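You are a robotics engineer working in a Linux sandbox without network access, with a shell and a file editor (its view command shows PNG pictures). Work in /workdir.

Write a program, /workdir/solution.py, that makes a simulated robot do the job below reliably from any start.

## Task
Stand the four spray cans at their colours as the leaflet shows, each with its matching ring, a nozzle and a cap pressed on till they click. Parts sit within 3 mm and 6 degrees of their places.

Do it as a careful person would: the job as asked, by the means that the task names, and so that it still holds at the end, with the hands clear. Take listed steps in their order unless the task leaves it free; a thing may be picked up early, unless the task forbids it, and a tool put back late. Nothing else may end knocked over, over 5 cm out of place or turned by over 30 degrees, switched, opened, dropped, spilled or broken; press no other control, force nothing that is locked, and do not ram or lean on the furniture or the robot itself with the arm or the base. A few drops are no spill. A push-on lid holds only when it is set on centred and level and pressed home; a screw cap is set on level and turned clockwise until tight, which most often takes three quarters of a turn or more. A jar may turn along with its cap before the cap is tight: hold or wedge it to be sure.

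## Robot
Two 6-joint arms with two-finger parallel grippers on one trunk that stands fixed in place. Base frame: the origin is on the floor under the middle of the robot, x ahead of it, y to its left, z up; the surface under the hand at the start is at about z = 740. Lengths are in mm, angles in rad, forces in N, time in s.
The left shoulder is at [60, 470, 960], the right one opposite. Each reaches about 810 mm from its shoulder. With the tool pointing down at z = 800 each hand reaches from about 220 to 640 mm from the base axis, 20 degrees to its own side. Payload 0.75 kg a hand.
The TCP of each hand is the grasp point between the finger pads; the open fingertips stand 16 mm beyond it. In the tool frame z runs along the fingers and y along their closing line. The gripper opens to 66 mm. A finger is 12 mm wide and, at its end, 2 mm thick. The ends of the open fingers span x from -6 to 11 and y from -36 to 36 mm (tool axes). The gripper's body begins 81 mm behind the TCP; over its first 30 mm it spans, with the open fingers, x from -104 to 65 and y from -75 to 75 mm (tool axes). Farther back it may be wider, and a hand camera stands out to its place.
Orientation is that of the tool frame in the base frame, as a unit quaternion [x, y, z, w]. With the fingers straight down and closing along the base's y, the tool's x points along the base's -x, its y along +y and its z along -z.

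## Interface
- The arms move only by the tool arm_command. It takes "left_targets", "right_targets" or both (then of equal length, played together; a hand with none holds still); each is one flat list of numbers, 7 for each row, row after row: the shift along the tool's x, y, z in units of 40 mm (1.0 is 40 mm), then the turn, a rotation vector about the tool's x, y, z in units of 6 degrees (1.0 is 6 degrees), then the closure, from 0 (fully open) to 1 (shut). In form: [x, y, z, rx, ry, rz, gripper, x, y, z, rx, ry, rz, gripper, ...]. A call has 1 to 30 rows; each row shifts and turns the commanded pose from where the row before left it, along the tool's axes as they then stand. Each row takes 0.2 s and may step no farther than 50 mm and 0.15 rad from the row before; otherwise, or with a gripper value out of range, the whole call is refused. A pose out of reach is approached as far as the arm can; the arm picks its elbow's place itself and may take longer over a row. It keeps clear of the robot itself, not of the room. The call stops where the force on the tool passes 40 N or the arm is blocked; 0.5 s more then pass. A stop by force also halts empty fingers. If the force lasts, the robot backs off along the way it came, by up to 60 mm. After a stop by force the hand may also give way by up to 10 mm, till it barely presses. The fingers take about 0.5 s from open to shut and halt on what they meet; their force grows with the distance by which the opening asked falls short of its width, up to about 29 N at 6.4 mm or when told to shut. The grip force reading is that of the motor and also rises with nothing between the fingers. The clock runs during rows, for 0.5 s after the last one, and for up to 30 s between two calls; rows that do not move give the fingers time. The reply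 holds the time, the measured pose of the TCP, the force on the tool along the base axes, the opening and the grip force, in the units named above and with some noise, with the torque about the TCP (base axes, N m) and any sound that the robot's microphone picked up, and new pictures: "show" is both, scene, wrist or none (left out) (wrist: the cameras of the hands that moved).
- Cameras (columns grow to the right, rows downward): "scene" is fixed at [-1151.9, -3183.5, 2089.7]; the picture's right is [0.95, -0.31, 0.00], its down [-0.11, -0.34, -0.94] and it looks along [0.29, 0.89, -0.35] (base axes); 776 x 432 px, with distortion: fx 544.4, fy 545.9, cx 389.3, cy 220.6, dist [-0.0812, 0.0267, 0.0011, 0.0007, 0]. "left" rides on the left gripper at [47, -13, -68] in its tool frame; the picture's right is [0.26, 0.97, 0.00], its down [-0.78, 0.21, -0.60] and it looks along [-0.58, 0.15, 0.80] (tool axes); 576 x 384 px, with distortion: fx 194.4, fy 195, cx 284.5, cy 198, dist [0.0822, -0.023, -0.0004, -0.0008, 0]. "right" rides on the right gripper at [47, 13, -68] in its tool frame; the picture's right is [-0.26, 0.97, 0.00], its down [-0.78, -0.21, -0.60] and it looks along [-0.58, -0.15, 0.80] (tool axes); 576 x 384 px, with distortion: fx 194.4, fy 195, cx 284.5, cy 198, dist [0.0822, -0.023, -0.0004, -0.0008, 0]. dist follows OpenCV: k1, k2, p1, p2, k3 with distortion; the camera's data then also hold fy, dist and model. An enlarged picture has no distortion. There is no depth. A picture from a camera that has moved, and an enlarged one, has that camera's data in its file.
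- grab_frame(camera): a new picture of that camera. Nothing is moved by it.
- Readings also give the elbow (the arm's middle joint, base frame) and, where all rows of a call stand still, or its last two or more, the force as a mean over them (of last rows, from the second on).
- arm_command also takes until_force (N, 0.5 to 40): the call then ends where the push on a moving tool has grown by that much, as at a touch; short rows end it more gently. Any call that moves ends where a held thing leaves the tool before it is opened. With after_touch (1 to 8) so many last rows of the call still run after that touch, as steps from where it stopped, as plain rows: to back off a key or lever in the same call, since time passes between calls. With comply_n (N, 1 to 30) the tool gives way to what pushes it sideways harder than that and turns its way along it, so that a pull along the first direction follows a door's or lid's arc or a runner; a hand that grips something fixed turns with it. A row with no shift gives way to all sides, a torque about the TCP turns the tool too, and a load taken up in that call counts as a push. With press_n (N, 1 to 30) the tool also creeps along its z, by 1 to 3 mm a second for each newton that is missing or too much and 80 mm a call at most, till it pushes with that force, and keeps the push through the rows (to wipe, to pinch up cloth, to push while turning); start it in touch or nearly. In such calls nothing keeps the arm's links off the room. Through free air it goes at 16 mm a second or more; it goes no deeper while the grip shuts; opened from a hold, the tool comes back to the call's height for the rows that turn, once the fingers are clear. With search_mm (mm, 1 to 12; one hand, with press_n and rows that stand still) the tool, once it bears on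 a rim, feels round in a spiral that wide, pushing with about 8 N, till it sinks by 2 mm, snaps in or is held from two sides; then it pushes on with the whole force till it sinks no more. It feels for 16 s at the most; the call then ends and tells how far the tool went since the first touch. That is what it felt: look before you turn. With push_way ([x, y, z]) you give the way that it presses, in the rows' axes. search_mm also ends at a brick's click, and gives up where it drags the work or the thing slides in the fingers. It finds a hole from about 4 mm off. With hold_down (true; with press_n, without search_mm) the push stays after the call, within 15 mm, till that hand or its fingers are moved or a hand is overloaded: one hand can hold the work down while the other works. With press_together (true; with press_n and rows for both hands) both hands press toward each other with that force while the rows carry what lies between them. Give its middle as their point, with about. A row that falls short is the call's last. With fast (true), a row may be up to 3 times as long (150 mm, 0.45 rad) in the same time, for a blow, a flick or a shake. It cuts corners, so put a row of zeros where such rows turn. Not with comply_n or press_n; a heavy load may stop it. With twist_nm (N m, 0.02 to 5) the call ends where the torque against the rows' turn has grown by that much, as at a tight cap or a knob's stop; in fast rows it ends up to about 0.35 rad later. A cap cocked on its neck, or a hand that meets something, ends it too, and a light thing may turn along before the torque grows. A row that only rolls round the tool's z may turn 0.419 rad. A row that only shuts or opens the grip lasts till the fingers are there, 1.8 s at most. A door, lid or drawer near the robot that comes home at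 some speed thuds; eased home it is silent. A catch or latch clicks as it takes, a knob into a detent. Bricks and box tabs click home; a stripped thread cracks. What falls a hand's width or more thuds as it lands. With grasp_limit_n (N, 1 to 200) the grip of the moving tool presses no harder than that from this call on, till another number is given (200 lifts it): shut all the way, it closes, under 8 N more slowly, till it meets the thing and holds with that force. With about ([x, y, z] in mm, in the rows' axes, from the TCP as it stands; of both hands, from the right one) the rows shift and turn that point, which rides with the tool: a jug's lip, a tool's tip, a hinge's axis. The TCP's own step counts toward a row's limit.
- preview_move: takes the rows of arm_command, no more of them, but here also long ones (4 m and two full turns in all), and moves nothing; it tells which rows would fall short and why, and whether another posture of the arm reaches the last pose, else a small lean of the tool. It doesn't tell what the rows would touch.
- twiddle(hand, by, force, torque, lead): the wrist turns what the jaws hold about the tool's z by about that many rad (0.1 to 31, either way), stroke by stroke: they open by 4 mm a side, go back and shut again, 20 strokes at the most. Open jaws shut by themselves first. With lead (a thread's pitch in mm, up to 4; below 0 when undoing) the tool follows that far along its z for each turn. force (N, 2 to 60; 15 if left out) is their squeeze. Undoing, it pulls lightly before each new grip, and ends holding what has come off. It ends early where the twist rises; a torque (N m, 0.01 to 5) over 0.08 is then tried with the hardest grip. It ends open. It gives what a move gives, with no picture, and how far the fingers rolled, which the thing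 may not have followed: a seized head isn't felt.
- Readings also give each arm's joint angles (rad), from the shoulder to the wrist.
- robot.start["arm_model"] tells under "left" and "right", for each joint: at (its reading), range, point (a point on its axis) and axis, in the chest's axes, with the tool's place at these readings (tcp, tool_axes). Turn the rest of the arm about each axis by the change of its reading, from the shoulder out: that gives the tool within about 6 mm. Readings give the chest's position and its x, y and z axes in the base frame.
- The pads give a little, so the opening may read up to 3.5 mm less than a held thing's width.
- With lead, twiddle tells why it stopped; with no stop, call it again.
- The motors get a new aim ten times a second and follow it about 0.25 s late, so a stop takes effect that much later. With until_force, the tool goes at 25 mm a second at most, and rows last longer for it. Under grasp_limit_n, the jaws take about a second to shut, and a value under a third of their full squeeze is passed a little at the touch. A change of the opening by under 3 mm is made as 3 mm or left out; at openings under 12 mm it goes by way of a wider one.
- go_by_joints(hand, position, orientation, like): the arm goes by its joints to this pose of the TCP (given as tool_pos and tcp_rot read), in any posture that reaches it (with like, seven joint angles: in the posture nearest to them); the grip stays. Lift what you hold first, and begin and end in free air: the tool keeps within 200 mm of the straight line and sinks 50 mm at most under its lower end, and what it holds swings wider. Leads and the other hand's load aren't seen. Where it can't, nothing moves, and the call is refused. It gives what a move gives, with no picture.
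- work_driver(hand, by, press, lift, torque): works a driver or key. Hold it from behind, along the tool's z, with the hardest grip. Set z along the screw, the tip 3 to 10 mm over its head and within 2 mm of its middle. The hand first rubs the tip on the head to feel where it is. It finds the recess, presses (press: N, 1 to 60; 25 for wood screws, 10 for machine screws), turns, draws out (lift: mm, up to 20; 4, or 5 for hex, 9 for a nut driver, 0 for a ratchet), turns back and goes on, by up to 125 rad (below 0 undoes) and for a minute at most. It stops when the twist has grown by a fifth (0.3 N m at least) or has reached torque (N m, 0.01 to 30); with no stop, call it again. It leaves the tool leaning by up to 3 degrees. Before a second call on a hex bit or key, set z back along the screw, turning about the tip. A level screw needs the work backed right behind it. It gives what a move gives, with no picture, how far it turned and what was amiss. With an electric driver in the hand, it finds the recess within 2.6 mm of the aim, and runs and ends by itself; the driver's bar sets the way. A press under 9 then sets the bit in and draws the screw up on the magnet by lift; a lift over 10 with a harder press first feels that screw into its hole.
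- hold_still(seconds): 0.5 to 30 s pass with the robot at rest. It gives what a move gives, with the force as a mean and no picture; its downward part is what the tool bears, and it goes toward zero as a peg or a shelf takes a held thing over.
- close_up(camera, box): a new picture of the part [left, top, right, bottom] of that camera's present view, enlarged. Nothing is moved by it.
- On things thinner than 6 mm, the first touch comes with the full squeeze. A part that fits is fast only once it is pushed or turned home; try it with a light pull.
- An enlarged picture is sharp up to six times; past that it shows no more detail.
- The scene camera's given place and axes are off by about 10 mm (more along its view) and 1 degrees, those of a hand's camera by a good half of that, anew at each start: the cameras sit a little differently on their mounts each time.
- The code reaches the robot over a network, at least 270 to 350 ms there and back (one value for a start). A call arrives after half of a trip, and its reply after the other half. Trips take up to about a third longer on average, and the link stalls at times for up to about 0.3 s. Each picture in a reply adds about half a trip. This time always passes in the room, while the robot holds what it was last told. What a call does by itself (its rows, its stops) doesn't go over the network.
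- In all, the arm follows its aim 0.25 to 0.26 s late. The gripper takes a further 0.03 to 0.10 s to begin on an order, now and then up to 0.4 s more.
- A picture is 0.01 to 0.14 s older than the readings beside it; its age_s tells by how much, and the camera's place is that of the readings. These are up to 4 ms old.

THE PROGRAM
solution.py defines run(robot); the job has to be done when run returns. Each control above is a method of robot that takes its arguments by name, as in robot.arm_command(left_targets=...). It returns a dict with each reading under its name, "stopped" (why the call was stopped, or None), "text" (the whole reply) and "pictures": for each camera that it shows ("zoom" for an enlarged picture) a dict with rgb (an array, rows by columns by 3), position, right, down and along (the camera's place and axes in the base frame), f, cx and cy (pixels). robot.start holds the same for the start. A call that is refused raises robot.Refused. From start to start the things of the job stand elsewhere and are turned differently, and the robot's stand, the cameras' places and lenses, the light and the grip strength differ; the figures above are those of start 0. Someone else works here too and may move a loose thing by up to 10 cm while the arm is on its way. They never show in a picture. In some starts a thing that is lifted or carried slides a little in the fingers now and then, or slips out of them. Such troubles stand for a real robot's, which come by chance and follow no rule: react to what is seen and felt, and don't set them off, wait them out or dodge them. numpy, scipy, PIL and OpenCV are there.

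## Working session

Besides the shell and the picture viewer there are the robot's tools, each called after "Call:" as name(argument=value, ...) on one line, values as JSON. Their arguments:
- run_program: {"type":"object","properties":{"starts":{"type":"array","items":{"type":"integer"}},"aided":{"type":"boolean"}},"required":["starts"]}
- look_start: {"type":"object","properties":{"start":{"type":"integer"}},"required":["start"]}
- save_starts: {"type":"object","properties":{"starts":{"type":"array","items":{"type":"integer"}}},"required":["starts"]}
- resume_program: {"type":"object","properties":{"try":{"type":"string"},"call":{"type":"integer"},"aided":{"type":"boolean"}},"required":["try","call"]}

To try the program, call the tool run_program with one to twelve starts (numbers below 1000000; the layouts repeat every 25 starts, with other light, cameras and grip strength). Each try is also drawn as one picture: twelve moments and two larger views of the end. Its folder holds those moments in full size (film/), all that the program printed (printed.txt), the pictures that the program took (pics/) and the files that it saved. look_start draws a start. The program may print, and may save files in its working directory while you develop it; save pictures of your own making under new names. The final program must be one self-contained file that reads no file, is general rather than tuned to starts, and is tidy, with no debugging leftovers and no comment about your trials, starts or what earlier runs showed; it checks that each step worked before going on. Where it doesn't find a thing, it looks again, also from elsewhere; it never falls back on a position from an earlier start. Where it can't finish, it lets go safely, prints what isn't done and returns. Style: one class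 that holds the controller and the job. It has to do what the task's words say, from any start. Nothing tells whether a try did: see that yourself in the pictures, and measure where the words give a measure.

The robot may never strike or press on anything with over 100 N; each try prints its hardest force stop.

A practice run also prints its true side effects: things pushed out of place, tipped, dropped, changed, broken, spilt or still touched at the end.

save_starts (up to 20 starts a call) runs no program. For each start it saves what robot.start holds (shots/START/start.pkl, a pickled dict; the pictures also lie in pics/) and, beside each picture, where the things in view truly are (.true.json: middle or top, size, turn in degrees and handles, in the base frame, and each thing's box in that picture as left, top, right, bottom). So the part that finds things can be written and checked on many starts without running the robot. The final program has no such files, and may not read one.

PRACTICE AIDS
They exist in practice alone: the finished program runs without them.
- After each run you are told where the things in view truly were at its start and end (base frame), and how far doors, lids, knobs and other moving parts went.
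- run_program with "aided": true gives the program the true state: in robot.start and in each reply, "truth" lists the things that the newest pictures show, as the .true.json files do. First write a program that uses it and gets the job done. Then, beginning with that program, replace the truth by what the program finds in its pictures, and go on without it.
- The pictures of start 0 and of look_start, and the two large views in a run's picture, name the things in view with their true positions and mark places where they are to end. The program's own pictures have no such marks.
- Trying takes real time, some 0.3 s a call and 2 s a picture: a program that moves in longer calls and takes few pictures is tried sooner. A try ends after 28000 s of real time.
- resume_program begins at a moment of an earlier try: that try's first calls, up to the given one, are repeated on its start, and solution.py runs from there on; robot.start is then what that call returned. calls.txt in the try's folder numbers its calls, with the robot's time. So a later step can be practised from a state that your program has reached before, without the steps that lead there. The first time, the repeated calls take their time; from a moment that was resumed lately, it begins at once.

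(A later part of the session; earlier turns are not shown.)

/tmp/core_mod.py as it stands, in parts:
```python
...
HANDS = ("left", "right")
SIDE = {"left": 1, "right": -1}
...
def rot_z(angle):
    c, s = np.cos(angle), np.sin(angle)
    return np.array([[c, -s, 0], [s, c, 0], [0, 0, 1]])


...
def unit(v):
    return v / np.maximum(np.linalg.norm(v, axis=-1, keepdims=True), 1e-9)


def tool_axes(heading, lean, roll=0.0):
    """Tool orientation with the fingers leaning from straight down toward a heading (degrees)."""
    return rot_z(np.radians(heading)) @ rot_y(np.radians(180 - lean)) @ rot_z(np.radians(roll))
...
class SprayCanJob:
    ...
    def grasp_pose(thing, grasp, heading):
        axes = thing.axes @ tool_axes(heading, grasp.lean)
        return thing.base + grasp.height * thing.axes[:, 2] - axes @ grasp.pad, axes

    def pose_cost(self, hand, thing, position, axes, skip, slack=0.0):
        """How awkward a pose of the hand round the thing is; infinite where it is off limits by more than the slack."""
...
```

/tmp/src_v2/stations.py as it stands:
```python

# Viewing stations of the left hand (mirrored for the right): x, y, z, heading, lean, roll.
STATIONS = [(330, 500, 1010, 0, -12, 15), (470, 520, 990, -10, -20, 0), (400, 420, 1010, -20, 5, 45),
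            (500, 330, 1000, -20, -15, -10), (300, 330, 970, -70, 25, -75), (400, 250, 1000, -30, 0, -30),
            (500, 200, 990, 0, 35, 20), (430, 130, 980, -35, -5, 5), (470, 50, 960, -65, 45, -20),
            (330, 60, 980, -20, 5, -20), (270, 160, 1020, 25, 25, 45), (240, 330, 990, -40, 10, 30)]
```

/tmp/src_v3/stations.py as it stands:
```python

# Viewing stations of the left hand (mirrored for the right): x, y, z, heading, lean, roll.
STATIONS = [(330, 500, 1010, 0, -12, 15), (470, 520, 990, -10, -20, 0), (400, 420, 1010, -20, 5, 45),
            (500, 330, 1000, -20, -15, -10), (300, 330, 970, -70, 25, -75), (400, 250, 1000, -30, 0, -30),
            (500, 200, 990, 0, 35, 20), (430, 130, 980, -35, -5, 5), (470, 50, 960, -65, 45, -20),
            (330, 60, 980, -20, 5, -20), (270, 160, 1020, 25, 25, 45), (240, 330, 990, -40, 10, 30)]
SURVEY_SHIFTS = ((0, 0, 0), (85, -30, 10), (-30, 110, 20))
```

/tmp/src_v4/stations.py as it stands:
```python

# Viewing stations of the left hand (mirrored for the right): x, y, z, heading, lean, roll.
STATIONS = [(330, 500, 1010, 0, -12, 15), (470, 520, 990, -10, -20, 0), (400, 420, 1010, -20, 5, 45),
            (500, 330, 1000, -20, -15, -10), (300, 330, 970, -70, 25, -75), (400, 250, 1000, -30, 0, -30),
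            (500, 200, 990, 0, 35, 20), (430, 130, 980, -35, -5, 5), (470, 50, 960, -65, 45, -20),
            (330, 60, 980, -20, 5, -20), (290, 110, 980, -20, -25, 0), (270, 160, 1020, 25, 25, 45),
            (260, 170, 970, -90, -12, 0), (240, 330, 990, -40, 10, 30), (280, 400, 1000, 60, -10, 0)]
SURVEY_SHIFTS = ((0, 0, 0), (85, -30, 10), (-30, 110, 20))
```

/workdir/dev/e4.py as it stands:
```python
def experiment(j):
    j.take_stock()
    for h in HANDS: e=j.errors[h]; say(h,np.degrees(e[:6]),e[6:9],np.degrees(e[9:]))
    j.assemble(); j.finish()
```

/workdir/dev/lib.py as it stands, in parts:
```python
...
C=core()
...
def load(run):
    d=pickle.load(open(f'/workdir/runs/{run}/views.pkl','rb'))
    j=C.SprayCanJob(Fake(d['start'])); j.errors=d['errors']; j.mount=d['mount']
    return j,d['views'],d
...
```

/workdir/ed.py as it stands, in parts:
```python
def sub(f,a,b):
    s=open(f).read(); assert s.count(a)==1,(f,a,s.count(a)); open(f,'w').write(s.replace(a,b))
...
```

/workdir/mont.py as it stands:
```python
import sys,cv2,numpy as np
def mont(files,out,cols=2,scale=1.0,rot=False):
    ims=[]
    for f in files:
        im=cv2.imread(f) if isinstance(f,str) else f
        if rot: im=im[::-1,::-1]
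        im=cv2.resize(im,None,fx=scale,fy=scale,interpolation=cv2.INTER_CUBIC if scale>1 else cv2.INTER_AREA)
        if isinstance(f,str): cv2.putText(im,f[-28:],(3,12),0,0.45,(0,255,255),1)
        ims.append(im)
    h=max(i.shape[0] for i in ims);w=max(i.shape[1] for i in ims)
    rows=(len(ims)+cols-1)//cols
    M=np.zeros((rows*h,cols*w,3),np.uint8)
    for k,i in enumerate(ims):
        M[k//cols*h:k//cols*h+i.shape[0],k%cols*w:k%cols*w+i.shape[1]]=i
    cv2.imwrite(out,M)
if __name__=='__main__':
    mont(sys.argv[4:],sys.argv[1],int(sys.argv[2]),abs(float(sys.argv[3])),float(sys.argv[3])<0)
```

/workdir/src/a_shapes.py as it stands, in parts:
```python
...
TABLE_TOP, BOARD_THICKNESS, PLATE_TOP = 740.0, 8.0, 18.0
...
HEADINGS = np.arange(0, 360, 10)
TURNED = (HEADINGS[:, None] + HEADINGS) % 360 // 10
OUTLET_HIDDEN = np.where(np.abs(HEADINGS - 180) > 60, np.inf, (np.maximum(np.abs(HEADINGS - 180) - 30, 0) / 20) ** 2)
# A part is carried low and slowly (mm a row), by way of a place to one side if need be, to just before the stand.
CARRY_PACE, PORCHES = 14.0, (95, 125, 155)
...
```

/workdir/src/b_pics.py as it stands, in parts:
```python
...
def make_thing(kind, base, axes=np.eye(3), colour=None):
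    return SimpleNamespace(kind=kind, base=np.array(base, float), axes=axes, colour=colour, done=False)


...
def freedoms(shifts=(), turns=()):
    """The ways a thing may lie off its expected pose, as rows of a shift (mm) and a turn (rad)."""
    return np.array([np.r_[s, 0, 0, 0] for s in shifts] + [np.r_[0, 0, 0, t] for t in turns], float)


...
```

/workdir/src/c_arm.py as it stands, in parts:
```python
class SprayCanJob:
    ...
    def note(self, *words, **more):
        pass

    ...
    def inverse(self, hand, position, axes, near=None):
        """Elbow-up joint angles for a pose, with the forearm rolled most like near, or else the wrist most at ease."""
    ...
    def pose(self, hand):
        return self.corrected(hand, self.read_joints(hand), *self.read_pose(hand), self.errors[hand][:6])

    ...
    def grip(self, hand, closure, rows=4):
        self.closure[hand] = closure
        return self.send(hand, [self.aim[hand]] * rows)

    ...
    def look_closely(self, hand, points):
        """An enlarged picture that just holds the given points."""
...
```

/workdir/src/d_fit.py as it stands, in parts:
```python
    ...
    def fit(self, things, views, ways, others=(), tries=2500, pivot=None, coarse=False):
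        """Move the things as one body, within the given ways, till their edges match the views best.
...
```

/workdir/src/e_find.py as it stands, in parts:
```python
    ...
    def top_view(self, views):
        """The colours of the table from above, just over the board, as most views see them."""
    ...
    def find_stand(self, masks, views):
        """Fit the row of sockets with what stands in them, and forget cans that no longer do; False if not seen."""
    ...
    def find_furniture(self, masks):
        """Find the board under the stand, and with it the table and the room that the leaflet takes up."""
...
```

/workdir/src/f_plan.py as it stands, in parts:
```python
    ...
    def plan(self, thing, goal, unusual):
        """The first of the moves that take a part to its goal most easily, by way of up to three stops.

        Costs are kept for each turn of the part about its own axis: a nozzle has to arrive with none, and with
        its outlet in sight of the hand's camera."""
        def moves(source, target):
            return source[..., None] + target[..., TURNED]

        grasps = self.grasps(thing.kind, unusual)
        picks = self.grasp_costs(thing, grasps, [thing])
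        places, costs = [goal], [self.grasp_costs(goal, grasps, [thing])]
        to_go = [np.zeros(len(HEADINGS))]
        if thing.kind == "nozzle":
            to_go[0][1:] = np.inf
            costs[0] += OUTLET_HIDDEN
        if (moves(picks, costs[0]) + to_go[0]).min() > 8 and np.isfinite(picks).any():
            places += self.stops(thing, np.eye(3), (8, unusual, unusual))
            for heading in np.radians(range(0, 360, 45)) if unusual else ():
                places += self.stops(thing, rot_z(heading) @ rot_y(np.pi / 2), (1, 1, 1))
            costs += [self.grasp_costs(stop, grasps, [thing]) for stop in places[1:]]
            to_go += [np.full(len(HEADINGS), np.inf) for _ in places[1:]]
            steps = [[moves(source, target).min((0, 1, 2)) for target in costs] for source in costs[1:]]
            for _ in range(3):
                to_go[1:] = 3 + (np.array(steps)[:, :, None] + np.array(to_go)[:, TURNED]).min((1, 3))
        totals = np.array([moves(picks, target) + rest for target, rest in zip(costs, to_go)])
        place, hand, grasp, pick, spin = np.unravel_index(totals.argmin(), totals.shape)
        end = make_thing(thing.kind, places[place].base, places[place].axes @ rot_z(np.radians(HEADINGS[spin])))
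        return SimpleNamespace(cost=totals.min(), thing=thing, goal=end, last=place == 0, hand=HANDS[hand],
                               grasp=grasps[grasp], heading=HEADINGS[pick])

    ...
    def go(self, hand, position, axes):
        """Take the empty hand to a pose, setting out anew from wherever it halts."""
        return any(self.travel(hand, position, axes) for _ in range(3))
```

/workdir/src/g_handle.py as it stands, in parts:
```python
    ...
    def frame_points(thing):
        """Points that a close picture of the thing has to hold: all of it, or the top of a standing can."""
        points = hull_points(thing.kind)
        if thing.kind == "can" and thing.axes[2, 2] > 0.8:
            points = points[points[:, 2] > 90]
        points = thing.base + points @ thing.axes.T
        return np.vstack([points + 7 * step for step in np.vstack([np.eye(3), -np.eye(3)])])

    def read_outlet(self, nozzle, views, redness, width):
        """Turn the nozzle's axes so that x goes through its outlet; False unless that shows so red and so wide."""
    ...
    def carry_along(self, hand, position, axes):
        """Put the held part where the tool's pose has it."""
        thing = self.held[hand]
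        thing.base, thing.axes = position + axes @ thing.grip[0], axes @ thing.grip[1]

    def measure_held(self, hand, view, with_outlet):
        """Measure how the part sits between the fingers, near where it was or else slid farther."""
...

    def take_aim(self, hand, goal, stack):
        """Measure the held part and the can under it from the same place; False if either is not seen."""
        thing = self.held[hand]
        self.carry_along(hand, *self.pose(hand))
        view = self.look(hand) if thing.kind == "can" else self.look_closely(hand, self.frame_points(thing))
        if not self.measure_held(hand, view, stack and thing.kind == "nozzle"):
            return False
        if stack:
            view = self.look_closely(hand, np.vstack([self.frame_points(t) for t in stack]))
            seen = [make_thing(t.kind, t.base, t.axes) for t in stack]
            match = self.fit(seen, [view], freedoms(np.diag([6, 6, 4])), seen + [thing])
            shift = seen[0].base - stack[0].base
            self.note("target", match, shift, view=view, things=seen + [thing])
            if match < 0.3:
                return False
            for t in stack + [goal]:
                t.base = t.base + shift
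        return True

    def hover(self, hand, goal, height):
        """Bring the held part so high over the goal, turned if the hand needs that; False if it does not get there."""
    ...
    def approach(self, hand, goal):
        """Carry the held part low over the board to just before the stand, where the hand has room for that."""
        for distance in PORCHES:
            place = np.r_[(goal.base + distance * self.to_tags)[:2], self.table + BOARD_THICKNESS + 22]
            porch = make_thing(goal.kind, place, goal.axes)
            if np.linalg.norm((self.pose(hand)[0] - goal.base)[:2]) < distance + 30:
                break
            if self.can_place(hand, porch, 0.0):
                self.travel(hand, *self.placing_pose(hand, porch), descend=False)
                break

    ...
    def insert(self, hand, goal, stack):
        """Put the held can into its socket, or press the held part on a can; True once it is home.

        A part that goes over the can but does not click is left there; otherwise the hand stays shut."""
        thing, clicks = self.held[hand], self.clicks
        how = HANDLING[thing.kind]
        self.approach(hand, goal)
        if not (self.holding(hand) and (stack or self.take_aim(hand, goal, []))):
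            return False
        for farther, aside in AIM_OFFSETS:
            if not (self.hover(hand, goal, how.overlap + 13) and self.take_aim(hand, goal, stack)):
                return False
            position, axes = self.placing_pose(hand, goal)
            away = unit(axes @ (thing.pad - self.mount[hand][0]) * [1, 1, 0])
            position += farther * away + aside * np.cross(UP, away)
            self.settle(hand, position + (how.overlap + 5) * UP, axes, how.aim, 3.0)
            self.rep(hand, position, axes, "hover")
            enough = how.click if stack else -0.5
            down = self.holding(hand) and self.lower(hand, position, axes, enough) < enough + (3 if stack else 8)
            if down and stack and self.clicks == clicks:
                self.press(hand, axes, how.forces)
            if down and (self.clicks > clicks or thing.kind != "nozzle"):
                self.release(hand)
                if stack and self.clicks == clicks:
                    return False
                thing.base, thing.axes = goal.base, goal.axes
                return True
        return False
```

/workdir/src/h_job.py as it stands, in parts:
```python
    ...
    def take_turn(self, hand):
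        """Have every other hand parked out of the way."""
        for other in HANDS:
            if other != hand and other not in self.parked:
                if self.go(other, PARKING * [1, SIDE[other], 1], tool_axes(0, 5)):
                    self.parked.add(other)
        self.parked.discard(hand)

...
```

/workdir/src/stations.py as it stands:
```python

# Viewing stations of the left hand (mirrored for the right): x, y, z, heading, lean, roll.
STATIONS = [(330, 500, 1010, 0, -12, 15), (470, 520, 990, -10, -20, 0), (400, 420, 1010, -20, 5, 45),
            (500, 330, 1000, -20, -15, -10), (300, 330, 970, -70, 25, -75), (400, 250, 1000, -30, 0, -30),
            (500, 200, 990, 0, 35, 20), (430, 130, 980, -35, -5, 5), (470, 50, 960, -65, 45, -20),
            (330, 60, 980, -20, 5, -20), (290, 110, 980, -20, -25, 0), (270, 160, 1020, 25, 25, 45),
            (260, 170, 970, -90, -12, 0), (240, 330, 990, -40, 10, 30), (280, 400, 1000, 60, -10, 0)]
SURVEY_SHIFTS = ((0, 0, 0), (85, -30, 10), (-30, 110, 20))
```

View /workdir/runs/025_start2/film.png

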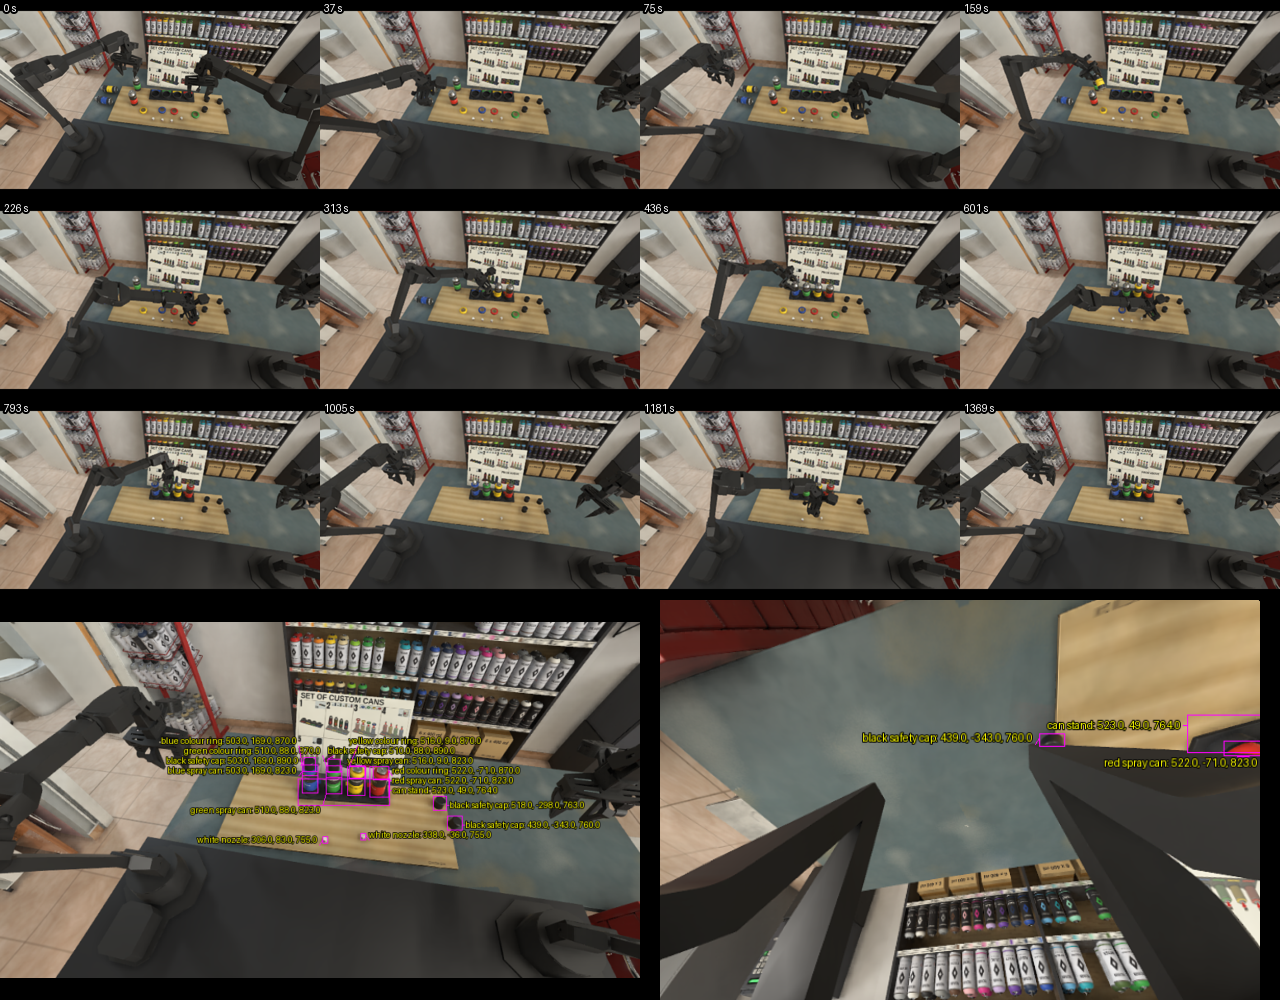

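```bash
cd /workdir && for r in runs/0{23,24,25}_*; do awk '/PLAN nozzle/{st=0} /locate nozzle/{st=1; next} st==1&&/ outlet /{pre=$4; st=2; next} /held nozzle/{if(st==2)st=3; next} st==3&&/ outlet /{a=$5; if(a>180)a-=360; if(pre>=0.1) printf "%d ",a; st=0}' $r/log.txt; done; echo; for r in runs/025_*; do grep -h "truth white nozzle.* 89[0-9]" $r/log.txt | awk '{print $4,$5,$NF}' | sort -u | awk '{printf "%s ",$3}'; echo -n "| "; done
```

```text
0 -1 -4 2 -2 2 -4 2 -2 -4 1 -3 -7 2 1 -3 -1 3 1 -2 3 -3 1 2 -1 -4 0 -7 2 -4 0 -3 0 -10 2 4 5 -2 -7 -2 -2 0 -3 -2 -6 -4 
-90.0 -91.0 -87.0 -88.0 | -90.0 -89.0 -90.0 -90.0 -91.0 | -89.0 -91.0 -92.0 -91.0 | 95.0 92.0 | -90.0 -89.0 -92.0 -91.0 | -91.0 -89.0 | 
```

```bash
cd /workdir && cat > dev/t47.py <<'E'
from lib import *
from types import SimpleNamespace as NS
j,V,d=load('025_start2')
j.find_stand(j.top_view(V[:30]),V[:30]); j.find_furniture(j.top_view(V[:30]))
for P in ((330,0,850),(360,0,860),(330,0,900),(330,-40,880),(380,0,920)):
  for out in (-90,-75):
    th=C.make_thing('nozzle',P,C.rot_z(np.radians(out)))
    print(P,out)
    for lean in (5,15,25,32,38,44,50):
        g=NS(pad=np.array([7,0,12.5]),height=9,lean=lean)
        row=[]
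        for hd in (-40,-20,0,20,40):
            p,a=j.grasp_pose(th,g,hd); q=j.inverse('left',p,a)
            row.append('%5.1f(%+.1f)'%(j.pose_cost('left',th,p,a,[]),q[4]))
        print('   ',lean,*row) if lean in (15,32,44) else 0
    ax=C.tool_axes(out+165,20); s=C.unit(ax@-j.mount['right'][0]); p=np.array(P)-170*s
    print('    viewer',p,j.inverse('right',p,ax))
E
cd dev; python3 t47.py
```

```text
(330, 0, 850) -90
    15   0.7(+1.2)   0.2(+1.1)   0.1(+1.0)   0.0(+0.9)   0.0(+0.9)
    32   0.6(+1.2)   0.5(+0.9)   0.3(+0.6)   0.1(+0.5)   0.1(+0.5)
    44   0.8(+1.2)   0.7(+0.9)   0.7(+0.5)   inf(+0.2)   inf(+0.2)
    viewer [ 273.51 -127.03  947.84] [ 0.96  0.02  1.97  0.16  0.83 -0.44]
(330, 0, 850) -75
    15   0.3(+1.1)   0.1(+1.0)   0.0(+0.9)   0.0(+0.9)   0.1(+1.0)
    32   0.5(+1.0)   0.4(+0.7)   0.2(+0.5)   0.1(+0.4)   0.3(+0.6)
    44   0.7(+0.9)   0.7(+0.6)   1.8(+0.3)   inf(+0.1)   0.7(+0.4)
    viewer [ 308.32 -137.32  947.84] [ 0.82  0.09  1.88  0.3   0.93 -0.9 ]
(360, 0, 860) -90
    15   2.1(+1.3)   0.8(+1.2)   0.2(+1.1)   0.0(+1.0)   0.0(+1.0)
    32   1.1(+1.3)   0.5(+1.0)   0.3(+0.7)   0.1(+0.5)   0.1(+0.5)
    44   0.9(+1.3)   0.7(+0.9)   0.6(+0.6)   1.8(+0.3)   inf(+0.2)
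    viewer [ 303.51 -127.03  957.84] [ 0.89  0.06  1.88  0.18  0.88 -0.52]
(360, 0, 860) -75
    15   1.0(+1.2)   0.3(+1.1)   0.1(+1.0)   0.0(+1.0)   0.1(+1.0)
    32   0.5(+1.1)   0.4(+0.8)   0.2(+0.6)   0.0(+0.5)   0.2(+0.6)
    44   0.7(+1.0)   0.6(+0.7)   1.1(+0.3)   inf(+0.2)   0.7(+0.4)
    viewer [ 338.32 -137.32  957.84] [ 0.76  0.14  1.78  0.3   1.   -0.95]
(330, 0, 900) -90
    15   1.6(+1.4)   0.5(+1.2)   0.1(+1.1)   0.0(+1.1)   0.0(+1.1)
    32   0.7(+1.3)   0.4(+1.0)   0.3(+0.8)   0.1(+0.6)   0.1(+0.6)
    44   0.7(+1.3)   0.6(+0.9)   0.5(+0.6)   1.3(+0.3)   1.2(+0.3)
    viewer [ 273.51 -127.03  997.84] [ 0.96 -0.03  1.86  0.14  0.99 -0.41]
(330, 0, 900) -75
    15   0.7(+1.3)   0.2(+1.1)   0.0(+1.1)   0.0(+1.1)   0.1(+1.1)
    32   0.5(+1.1)   0.3(+0.8)   0.1(+0.6)   0.0(+0.6)   0.2(+0.7)
    44   0.7(+1.0)   0.6(+0.7)   0.8(+0.4)   1.7(+0.3)   0.5(+0.5)
    viewer [ 308.32 -137.32  997.84] [ 0.82  0.04  1.77  0.27  1.08 -0.85]
(330, -40, 880) -90
    15   4.9(+1.4)   2.7(+1.3)   1.4(+1.2)   0.9(+1.1)   1.0(+1.1)
    32   2.3(+1.3)   0.4(+1.0)   0.2(+0.8)   0.1(+0.6)   0.1(+0.6)
    44   1.4(+1.3)   0.6(+0.9)   0.5(+0.6)   1.4(+0.3)   1.0(+0.3)
    viewer [ 273.51 -167.03  977.84] [ 0.88 -0.12  2.02  0.18  0.92 -0.52]
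(330, -40, 880) -75
    15   3.1(+1.3)   1.7(+1.2)   1.0(+1.1)   0.9(+1.1)   1.4(+1.2)
    32   0.5(+1.1)   0.3(+0.8)   0.1(+0.6)   0.1(+0.6)   0.2(+0.8)
    44   0.6(+1.0)   0.5(+0.7)   1.0(+0.3)   1.5(+0.3)   0.5(+0.6)
    viewer [ 308.32 -177.32  977.84] [ 0.73 -0.03  1.93  0.3   1.03 -0.96]
(380, 0, 920) -90
    15   inf(+1.6)   4.0(+1.4)   2.3(+1.3)   1.4(+1.2)   1.3(+1.2)
    32   4.2(+1.5)   0.7(+1.2)   0.3(+0.9)   0.1(+0.7)   0.0(+0.7)
    44   3.0(+1.4)   0.6(+1.1)   0.5(+0.7)   0.4(+0.4)   0.6(+0.4)
    viewer [ 323.51 -127.03 1017.84] [ 0.84  0.05  1.69  0.17  1.09 -0.52]
(380, 0, 920) -75
    15   4.5(+1.4)   2.6(+1.3)   1.6(+1.2)   1.3(+1.2)   1.6(+1.2)
    32   1.2(+1.2)   0.3(+1.0)   0.1(+0.8)   0.0(+0.7)   0.2(+0.8)
    44   0.6(+1.2)   0.5(+0.8)   0.3(+0.5)   0.7(+0.3)   0.4(+0.5)
    viewer [ 358.32 -137.32 1017.84] [ 0.73  0.14  1.57  0.28  1.2  -0.92]
```

```bash
cd /workdir && python3 - <<'E'
from ed import *
f='src/a_shapes.py'
sub(f,'''OUTLET_HIDDEN = np.where(np.abs(HEADINGS - 180) > 60, np.inf, (np.maximum(np.abs(HEADINGS - 180) - 30, 0) / 20) ** 2)
''','''# A held nozzle's outlet has to face the hand's own camera, or else away from it, to be shown to the other hand.
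OFF_CAMERA = np.abs(HEADINGS - 180)
OUTLET_COST = np.select([OFF_CAMERA <= 60, OFF_CAMERA >= 140], [(np.maximum(OFF_CAMERA - 30, 0) / 20) ** 2,
                                                                 4 + (OFF_CAMERA - 180) ** 2 / 400], np.inf)
SHOWING_PLACE, SHOWING_DISTANCE = np.array([330.0, 0.0, 900.0]), 170.0
''')
f='src/f_plan.py'
sub(f,'costs[0] += OUTLET_HIDDEN','costs[0] += OUTLET_COST')
sub(f,"its outlet in sight of the hand's camera.","its outlet clear of the fingers.")
f='src/g_handle.py'
sub(f,'''        if not self.measure_held(hand, view, stack and thing.kind == "nozzle"):''','''        if not self.measure_held(hand, view, stack and thing.kind == "nozzle" and not self.outlet_hidden(hand)):''')
sub(f,'''    def take_aim(''','''    def outlet_hidden(self, hand):
        """Whether the hand holds a nozzle with its outlet turned away from the hand's camera."""
        thing = self.held[hand]
        return thing.kind == "nozzle" and (self.mount[hand][0] - thing.grip[0]) @ thing.grip[1][:, 0] < 0

    def show_outlet(self, hand):
        """Hold the nozzle up to the other hand's camera and read there where its outlet points; False if that fails."""
        nozzle, other, s = self.held[hand], HANDS[hand == "left"], SIDE[hand]
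        shown, axes = make_thing("nozzle", SHOWING_PLACE, rot_z(-s * np.pi / 2)), tool_axes(75 * s, 20)
        if not (self.hover(hand, shown, 0) and self.take_aim(hand, shown, [])):
            return False
        self.parked.discard(other)
        self.grip(other, 0.0, rows=1)
        self.go(other, SHOWING_PLACE + SHOWING_DISTANCE * unit(axes @ self.mount[other][0]), axes)
        self.carry_along(hand, *self.pose(hand))
        seen = make_thing("nozzle", nozzle.base, nozzle.axes)
        view = self.look_closely(other, self.frame_points(seen))
        match = self.fit([seen], [view], freedoms(np.diag([7, 7, 7])), tries=6000)
        self.note("shown", match, seen.base - nozzle.base, view=view, things=[seen])
        read = match > 0.3 and self.read_outlet(seen, [view], 0.12, 27)
        nozzle.grip = nozzle.grip[0], self.pose(hand)[1].T @ seen.axes
        self.take_turn(hand)
        return read

    def take_aim(''')
sub(f,'''        self.approach(hand, goal)
        if not (self.holding''','''        if self.outlet_hidden(hand) and not self.show_outlet(hand):
            return False
        self.approach(hand, goal)
        if not (self.holding''')
sub(f,'''        for distance in PORCHES:
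            place = np.r_[(goal.base + distance * self.to_tags)[:2], self.table + BOARD_THICKNESS + 22]''','''        to_robot = -np.sign(self.to_tags[0]) * self.to_tags
        for distance in PORCHES:
            place = np.r_[(goal.base + distance * to_robot)[:2], self.table + BOARD_THICKNESS + 22]''')
E
./mk.sh dev/e4.py; grep -n -E "found\?|missing|calib" runs/025_start20/log.txt | head -40 | cut -c1-150
```

```text
17:[64 t81] missing [('ring', 'red', 1), ('ring', 'yellow', 1), ('ring', 'green', 1), ('ring', 'blue', 1), ('can', 'red', 1), ('can', 'yellow', 1), ('
19:[128 t170] found? ring red 0.62 [387.56 -45.98 749.09] [0. 0. 1.] 
20:[128 t170] found? ring yellow 0.65 [370.04 149.03 749.13] [0. 0. 1.] 
21:[128 t170] found? ring green 0.62 [ 379.2  -164.69  748.92] [0. 0. 1.] 
22:[128 t170] found? ring blue 0.62 [388.29  36.84 749.33] [0. 0. 1.] 
23:[128 t170] found? can red 0.52 [334.46 244.34 748.49] [0. 0. 1.] 
24:[128 t170] found? can yellow 0.49 [437.31 415.61 765.56] [0.03 1.   0.  ] 
25:[128 t170] found? can green 0.46 [525.26 239.03 747.92] [0. 0. 1.] 
26:[128 t170] found? can blue 0.42 [332.91 411.7  765.37] [-0.01  1.    0.  ] 
27:[128 t170] found? nozzle None 0.85 [310.55 -34.24 749.44] [0. 0. 1.] 
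28:[128 t170] found? nozzle None 0.77 [311.11  25.2  748.99] [0. 0. 1.] 
29:[128 t170] found? nozzle None 0.81 [311.56  85.2  749.  ] [0. 0. 1.] 
30:[128 t170] found? nozzle None 0.79 [310.   -94.11 748.47] [0. 0. 1.] 
35:[128 t170] found? cap None 0.85 [ 543.44 -342.91  749.42] [0. 0. 1.] 
36:[128 t170] found? cap None 0.81 [ 513.23 -214.27  748.35] [0. 0. 1.] 
37:[128 t170] found? cap None 0.83 [ 373.13 -256.36  748.68] [0. 0. 1.] 
38:[128 t170] found? cap None 0.87 [ 433.8  -360.48  749.9 ] [0. 0. 1.] 
41:[128 t170] missing [] 
```

Call:
run_program(starts=[2,22,23,24], aided=true)

```text
start 2: the program ran to its end; ended at 2378 s after 1289 calls; force stops 0; side effects: none; picture: runs/026_start2/film.png
truly, at the start (base frame, mm): can stand middle [523.0, 49.0, 764.0], turned 95.0 degrees; red spray can middle [410.0, 303.0, 813.0], turned -88.0 degrees; yellow spray can middle [499.0, 541.0, 766.0], turned -178.0 degrees; green spray can middle [548.0, 318.0, 813.0], turned 40.0 degrees; blue spray can middle [388.0, 534.0, 766.0], turned 178.0 degrees; red colour ring middle [386.0, 15.0, 754.0], turned -88.0 degrees; white nozzle middle [304.0, 143.0, 755.0], turned -88.0 degrees; black safety cap middle [429.0, -187.0, 763.0], turned -88.0 degrees; yellow colour ring middle [359.0, 225.0, 754.0], turned 131.0 degrees; white nozzle middle [306.0, 83.0, 755.0], turned -88.0 degrees; black safety cap middle [439.0, -342.0, 760.0], turned -127.0 degrees; green colour ring middle [382.0, -127.0, 754.0], turned 14.0 degrees; white nozzle middle [308.0, 23.0, 755.0], turned -88.0 degrees; black safety cap middle [523.0, -206.0, 763.0], turned -16.0 degrees; blue colour ring middle [383.0, 98.0, 754.0], turned -88.0 degrees; white nozzle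 middle [338.0, -36.0, 755.0], turned 154.0 degrees
truly, at the end (base frame, mm): can stand middle [521.0, 48.0, 764.0], turned 94.0 degrees; red spray can middle [520.0, -73.0, 823.0], turned -74.0 degrees; yellow spray can middle [514.0, 7.0, 823.0], turned 9.0 degrees; green spray can middle [508.0, 87.0, 823.0], turned 14.0 degrees; blue spray can middle [502.0, 166.0, 823.0], turned -43.0 degrees; red colour ring middle [520.0, -73.0, 870.0], turned -103.0 degrees; white nozzle middle [520.0, -73.0, 890.0], turned 95.0 degrees; black safety cap middle [514.0, 7.0, 890.0], turned -175.0 degrees; yellow colour ring middle [514.0, 7.0, 870.0], turned -143.0 degrees; white nozzle middle [556.0, -38.0, 766.0], turned 85.0 degrees; black safety cap middle [439.0, -344.0, 760.0], turned -127.0 degrees; green colour ring middle [508.0, 87.0, 870.0], turned 19.0 degrees; black safety cap middle [520.0, -73.0, 890.0], turned -23.0 degrees; blue colour ring middle [502.0, 166.0, 870.0], turned -74.0 degrees; white nozzle middle [602.0, -35.0, 747.0], turned 12.0 degrees; black safety cap middle [518.0, -298.0, 763.0], turned -18.0 degrees
Not done: nozzle at green, cap at green, nozzle at blue, cap at blue
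stacks {'red': 4, 'yellow': 4, 'green': 2, 'blue': 2} cpu 402

start 22: the program ran to its end; ended at 1341 s after 694 calls; force stops 0; side effects: none; picture: runs/026_start22/film.png
truly, at the start (base frame, mm): can stand middle [497.0, 57.0, 764.0], turned -90.0 degrees; red spray can middle [428.0, 302.0, 813.0], turned -90.0 degrees; yellow spray can middle [524.0, 547.0, 766.0], turned 175.0 degrees; green spray can middle [528.0, 302.0, 813.0], turned -90.0 degrees; blue spray can middle [431.0, 420.0, 813.0], turned 135.0 degrees; red colour ring middle [392.0, 17.0, 754.0], turned -90.0 degrees; white nozzle middle [315.0, 148.0, 755.0], turned -90.0 degrees; black safety cap middle [355.0, -171.0, 763.0], turned -159.0 degrees; yellow colour ring middle [372.0, 211.0, 754.0], turned 162.0 degrees; white nozzle middle [331.0, 91.0, 755.0], turned 39.0 degrees; black safety cap middle [460.0, -414.0, 755.0], turned -178.0 degrees; green colour ring middle [385.0, -92.0, 754.0], turned -116.0 degrees; white nozzle middle [321.0, 1.0, 755.0], turned -86.0 degrees; black safety cap middle [543.0, -154.0, 763.0], turned 125.0 degrees; blue colour ring middle [392.0, 100.0, 754.0], turned -90.0 degrees; white nozzle middle [315.0, -32.0, 755.0], turned -90.0 degrees
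truly, at the end (base frame, mm): can stand middle [497.0, 57.0, 764.0], turned -90.0 degrees; red spray can middle [508.0, 177.0, 823.0], turned -120.0 degrees; yellow spray can middle [507.0, 97.0, 823.0], turned 17.0 degrees; green spray can middle [507.0, 17.0, 823.0], turned -59.0 degrees; blue spray can middle [506.0, -64.0, 823.0], turned 126.0 degrees; red colour ring middle [508.0, 177.0, 870.0], turned -71.0 degrees; black safety cap middle [506.0, -64.0, 890.0], turned 151.0 degrees; yellow colour ring middle [507.0, 97.0, 870.0], turned 123.0 degrees; black safety cap middle [508.0, 177.0, 890.0], turned -97.0 degrees; green colour ring middle [507.0, 17.0, 870.0], turned -105.0 degrees; black safety cap middle [507.0, 17.0, 890.0], turned 116.0 degrees; blue colour ring middle [506.0, -64.0, 870.0], turned -109.0 degrees; black safety cap middle [507.0, 97.0, 890.0], turned -20.0 degrees
All four cans are complete.
stacks {'red': 4, 'yellow': 4, 'green': 4, 'blue': 4} cpu 324

start 23: the program ran to its end; ended at 1356 s after 693 calls; force stops 0; side effects: none; picture: runs/026_start23/film.png
truly, at the start (base frame, mm): can stand middle [488.0, -42.0, 764.0], turned -89.0 degrees; red spray can middle [438.0, 198.0, 813.0], turned -61.0 degrees; yellow spray can middle [376.0, 383.0, 805.0], turned 74.0 degrees; green spray can middle [547.0, 214.0, 813.0], turned 106.0 degrees; blue spray can middle [334.0, 235.0, 813.0], turned -62.0 degrees; red colour ring middle [383.0, -84.0, 754.0], turned -89.0 degrees; white nozzle middle [305.0, 46.0, 755.0], turned -89.0 degrees; black safety cap middle [329.0, -271.0, 763.0], turned 119.0 degrees; yellow colour ring middle [353.0, 126.0, 754.0], turned -49.0 degrees; white nozzle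 middle [305.0, -14.0, 755.0], turned -89.0 degrees; black safety cap middle [434.0, -356.0, 763.0], turned -89.0 degrees; green colour ring middle [384.0, -167.0, 754.0], turned -89.0 degrees; white nozzle middle [306.0, -74.0, 755.0], turned -89.0 degrees; black safety cap middle [472.0, -268.0, 763.0], turned -80.0 degrees; blue colour ring middle [382.0, -1.0, 754.0], turned -89.0 degrees; white nozzle middle [307.0, -134.0, 755.0], turned -89.0 degrees
truly, at the end (base frame, mm): can stand middle [488.0, -42.0, 764.0], turned -89.0 degrees; red spray can middle [496.0, 78.0, 823.0], turned -40.0 degrees; yellow spray can middle [498.0, -3.0, 823.0], turned 124.0 degrees; green spray can middle [499.0, -82.0, 823.0], turned 146.0 degrees; blue spray can middle [499.0, -162.0, 823.0], turned -52.0 degrees; red colour ring middle [496.0, 78.0, 870.0], turned -68.0 degrees; black safety cap middle [496.0, 78.0, 890.0], turned 110.0 degrees; black safety cap middle [499.0, -82.0, 890.0], turned -18.0 degrees; green colour ring middle [499.0, -82.0, 870.0], turned -90.0 degrees; black safety cap middle [498.0, -3.0, 890.0], turned -141.0 degrees; blue colour ring middle [499.0, -162.0, 870.0], turned -119.0 degrees; white nozzle middle [499.0, -162.0, 890.0], turned -89.0 degrees; black safety cap middle [499.0, -162.0, 890.0], turned -125.0 degrees
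All four cans are complete.
stacks {'red': 4, 'yellow': 4, 'green': 4, 'blue': 4} cpu 117

start 24: the program ran to its end; ended at 1444 s after 718 calls; force stops 0; side effects: none; picture: runs/026_start24/film.png
truly, at the start (base frame, mm): can stand middle [490.0, 100.0, 764.0], turned -90.0 degrees; red spray can middle [366.0, 299.0, 813.0], turned -56.0 degrees; yellow spray can middle [461.0, 465.0, 813.0], turned -63.0 degrees; green spray can middle [546.0, 349.0, 813.0], turned 95.0 degrees; blue spray can middle [345.0, 392.0, 813.0], turned 58.0 degrees; red colour ring middle [364.0, 40.0, 754.0], turned -114.0 degrees; white nozzle middle [308.0, 190.0, 755.0], turned -90.0 degrees; black safety cap middle [386.0, -145.0, 763.0], turned 24.0 degrees; yellow colour ring middle [385.0, 225.0, 754.0], turned -90.0 degrees; white nozzle middle [308.0, 130.0, 755.0], turned -90.0 degrees; black safety cap middle [437.0, -320.0, 755.0], turned -98.0 degrees; green colour ring middle [339.0, -54.0, 754.0], turned 157.0 degrees; white nozzle middle [308.0, 70.0, 755.0], turned -90.0 degrees; black safety cap middle [560.0, -119.0, 763.0], turned 0.0 degrees; blue colour ring middle [385.0, 142.0, 754.0], turned -90.0 degrees; white nozzle middle [308.0, 10.0, 755.0], turned -90.0 degrees
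truly, at the end (base frame, mm): can stand middle [491.0, 99.0, 764.0], turned -90.0 degrees; red spray can middle [501.0, 219.0, 823.0], turned -75.0 degrees; yellow spray can middle [502.0, 139.0, 823.0], turned -112.0 degrees; green spray can middle [501.0, 58.0, 823.0], turned 66.0 degrees; blue spray can middle [500.0, -21.0, 823.0], turned 109.0 degrees; red colour ring middle [501.0, 219.0, 870.0], turned -98.0 degrees; white nozzle middle [501.0, 219.0, 890.0], turned -91.0 degrees; black safety cap middle [501.0, 58.0, 890.0], turned 77.0 degrees; yellow colour ring middle [502.0, 139.0, 870.0], turned -58.0 degrees; black safety cap middle [501.0, 219.0, 890.0], turned -76.0 degrees; green colour ring middle [501.0, 58.0, 870.0], turned 179.0 degrees; black safety cap middle [500.0, -21.0, 890.0], turned -19.0 degrees; blue colour ring middle [500.0, -21.0, 870.0], turned -154.0 degrees; black safety cap middle [502.0, 139.0, 890.0], turned 157.0 degrees
All four cans are complete.
stacks {'red': 4, 'yellow': 4, 'green': 4, 'blue': 4} cpu 138
```

```bash
cd /workdir; ls; ls runs | tail -20; wc -l src/*
```

```text
__pycache__
dev
ed.py
final.py
lay.py
mk.sh
mont.py
pics
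runs
seg.sh
shots
solution.py
src
start0
sum.sh
021_start6
022_start17
022_start9
023_start15
023_start21
023_start4
023_start6
024_start15
024_start21
024_start4
025_start16
025_start18
025_start19
025_start2
025_start20
025_start7
026_start2
026_start22
026_start23
026_start24
   30 src/a_head.py
   71 src/a_shapes.py
   28 src/b_geo.py
  132 src/b_pics.py
  307 src/c_arm.py
   67 src/d_fit.py
  193 src/e_find.py
  185 src/f_plan.py
  280 src/g_handle.py
  120 src/h_job.py
    8 src/stations.py
   12 src/z_run.py
 1433 total
```

```bash
cd /workdir; cat sum.sh seg.sh mk.sh final.py; ./sum.sh runs/026_start2
```

```text
#!/bin/bash
# one line per run: kind(lean)xhovers for each move, plus events
for r in "$@"; do echo -n "$(basename $r): "; awk '/PLAN/&&!/NO PLAN/{if(k)printf "%s%s/%d ",k,l,h; k=substr($4,1,3); if($NF=="False")k=k">"; l=$9; h=0} /^hover/{h++} /pick (gone|missed|turned)/{k=k"!"$4} /delivered False/{k=k"!FAIL"} /STOPPED/{k=k"!STOP"} /DROPPED/{k=k"!DROP"} /ROWS swing/{k=k"~"} /NO PLAN/{printf "NOPLAN-%s-%s ",$5,$6} /missing \[\(/{printf "MISSING "} /Traceback/{printf "CRASH "} /thud/{k=k"!thud"} /out of reach/{k=k"!reach"} END{printf "%s%s/%d\n",k,l,h}' $r/log.txt; done
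#!/bin/bash
# seg.sh run from to : log lines between two call numbers
awk -v a=$2 -v b=$3 'match($0,/^\[[0-9]+ /){n=substr($0,2,RLENGTH-2)+0} n>=a&&n<=b' runs/$1/log.txt | grep -v -E "${4:-found\?|truth|outlet}" | cut -c1-165
#!/bin/bash
cd /workdir; cat src/a_*.py src/stations.py src/b_*.py src/[c-y]_*.py dev/harness.py "$@" > solution.py; python3 -m py_compile solution.py
import glob,re,py_compile
files=sorted(glob.glob('src/a_*.py'))+['src/stations.py']+sorted(glob.glob('src/b_*.py'))+sorted(glob.glob('src/[c-z]_*.py'))
s=''.join(open(f).read() for f in files)
s=s.replace('''    def note(self, *words, **more):
        pass

''','')
s='\n'.join(l for l in s.split('\n') if not re.match(r'\s*self\.(note|rep|tell)\(',l))
s=re.sub(r'(?<=[^\n])\n(def |class )',r'\n\n\n\1',s)
open('solution.py','w').write(s)
py_compile.compile('solution.py',doraise=True)
print(len(s.split('\n')),'lines; long:',[(i+1,len(l)) for i,l in enumerate(s.split('\n')) if len(l)>120])
026_start2: can50/1 can>32/0 can25/1 can25/1 can50/1 rin38/1 rin25/1 rin38/1 rin5/1 MISSING MISSING noz!FAIL44/8 MISSING MISSING MISSING noz!FAIL38/8 noz32/1 noz>5/0 NOPLAN-nozzle-green NOPLAN-nozzle-blue MISSING NOPLAN-nozzle-green NOPLAN-nozzle-blue noz25/1 cap44/1 NOPLAN-nozzle-green NOPLAN-nozzle-blue MISSING NOPLAN-nozzle-green NOPLAN-nozzle-blue cap25/1
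```

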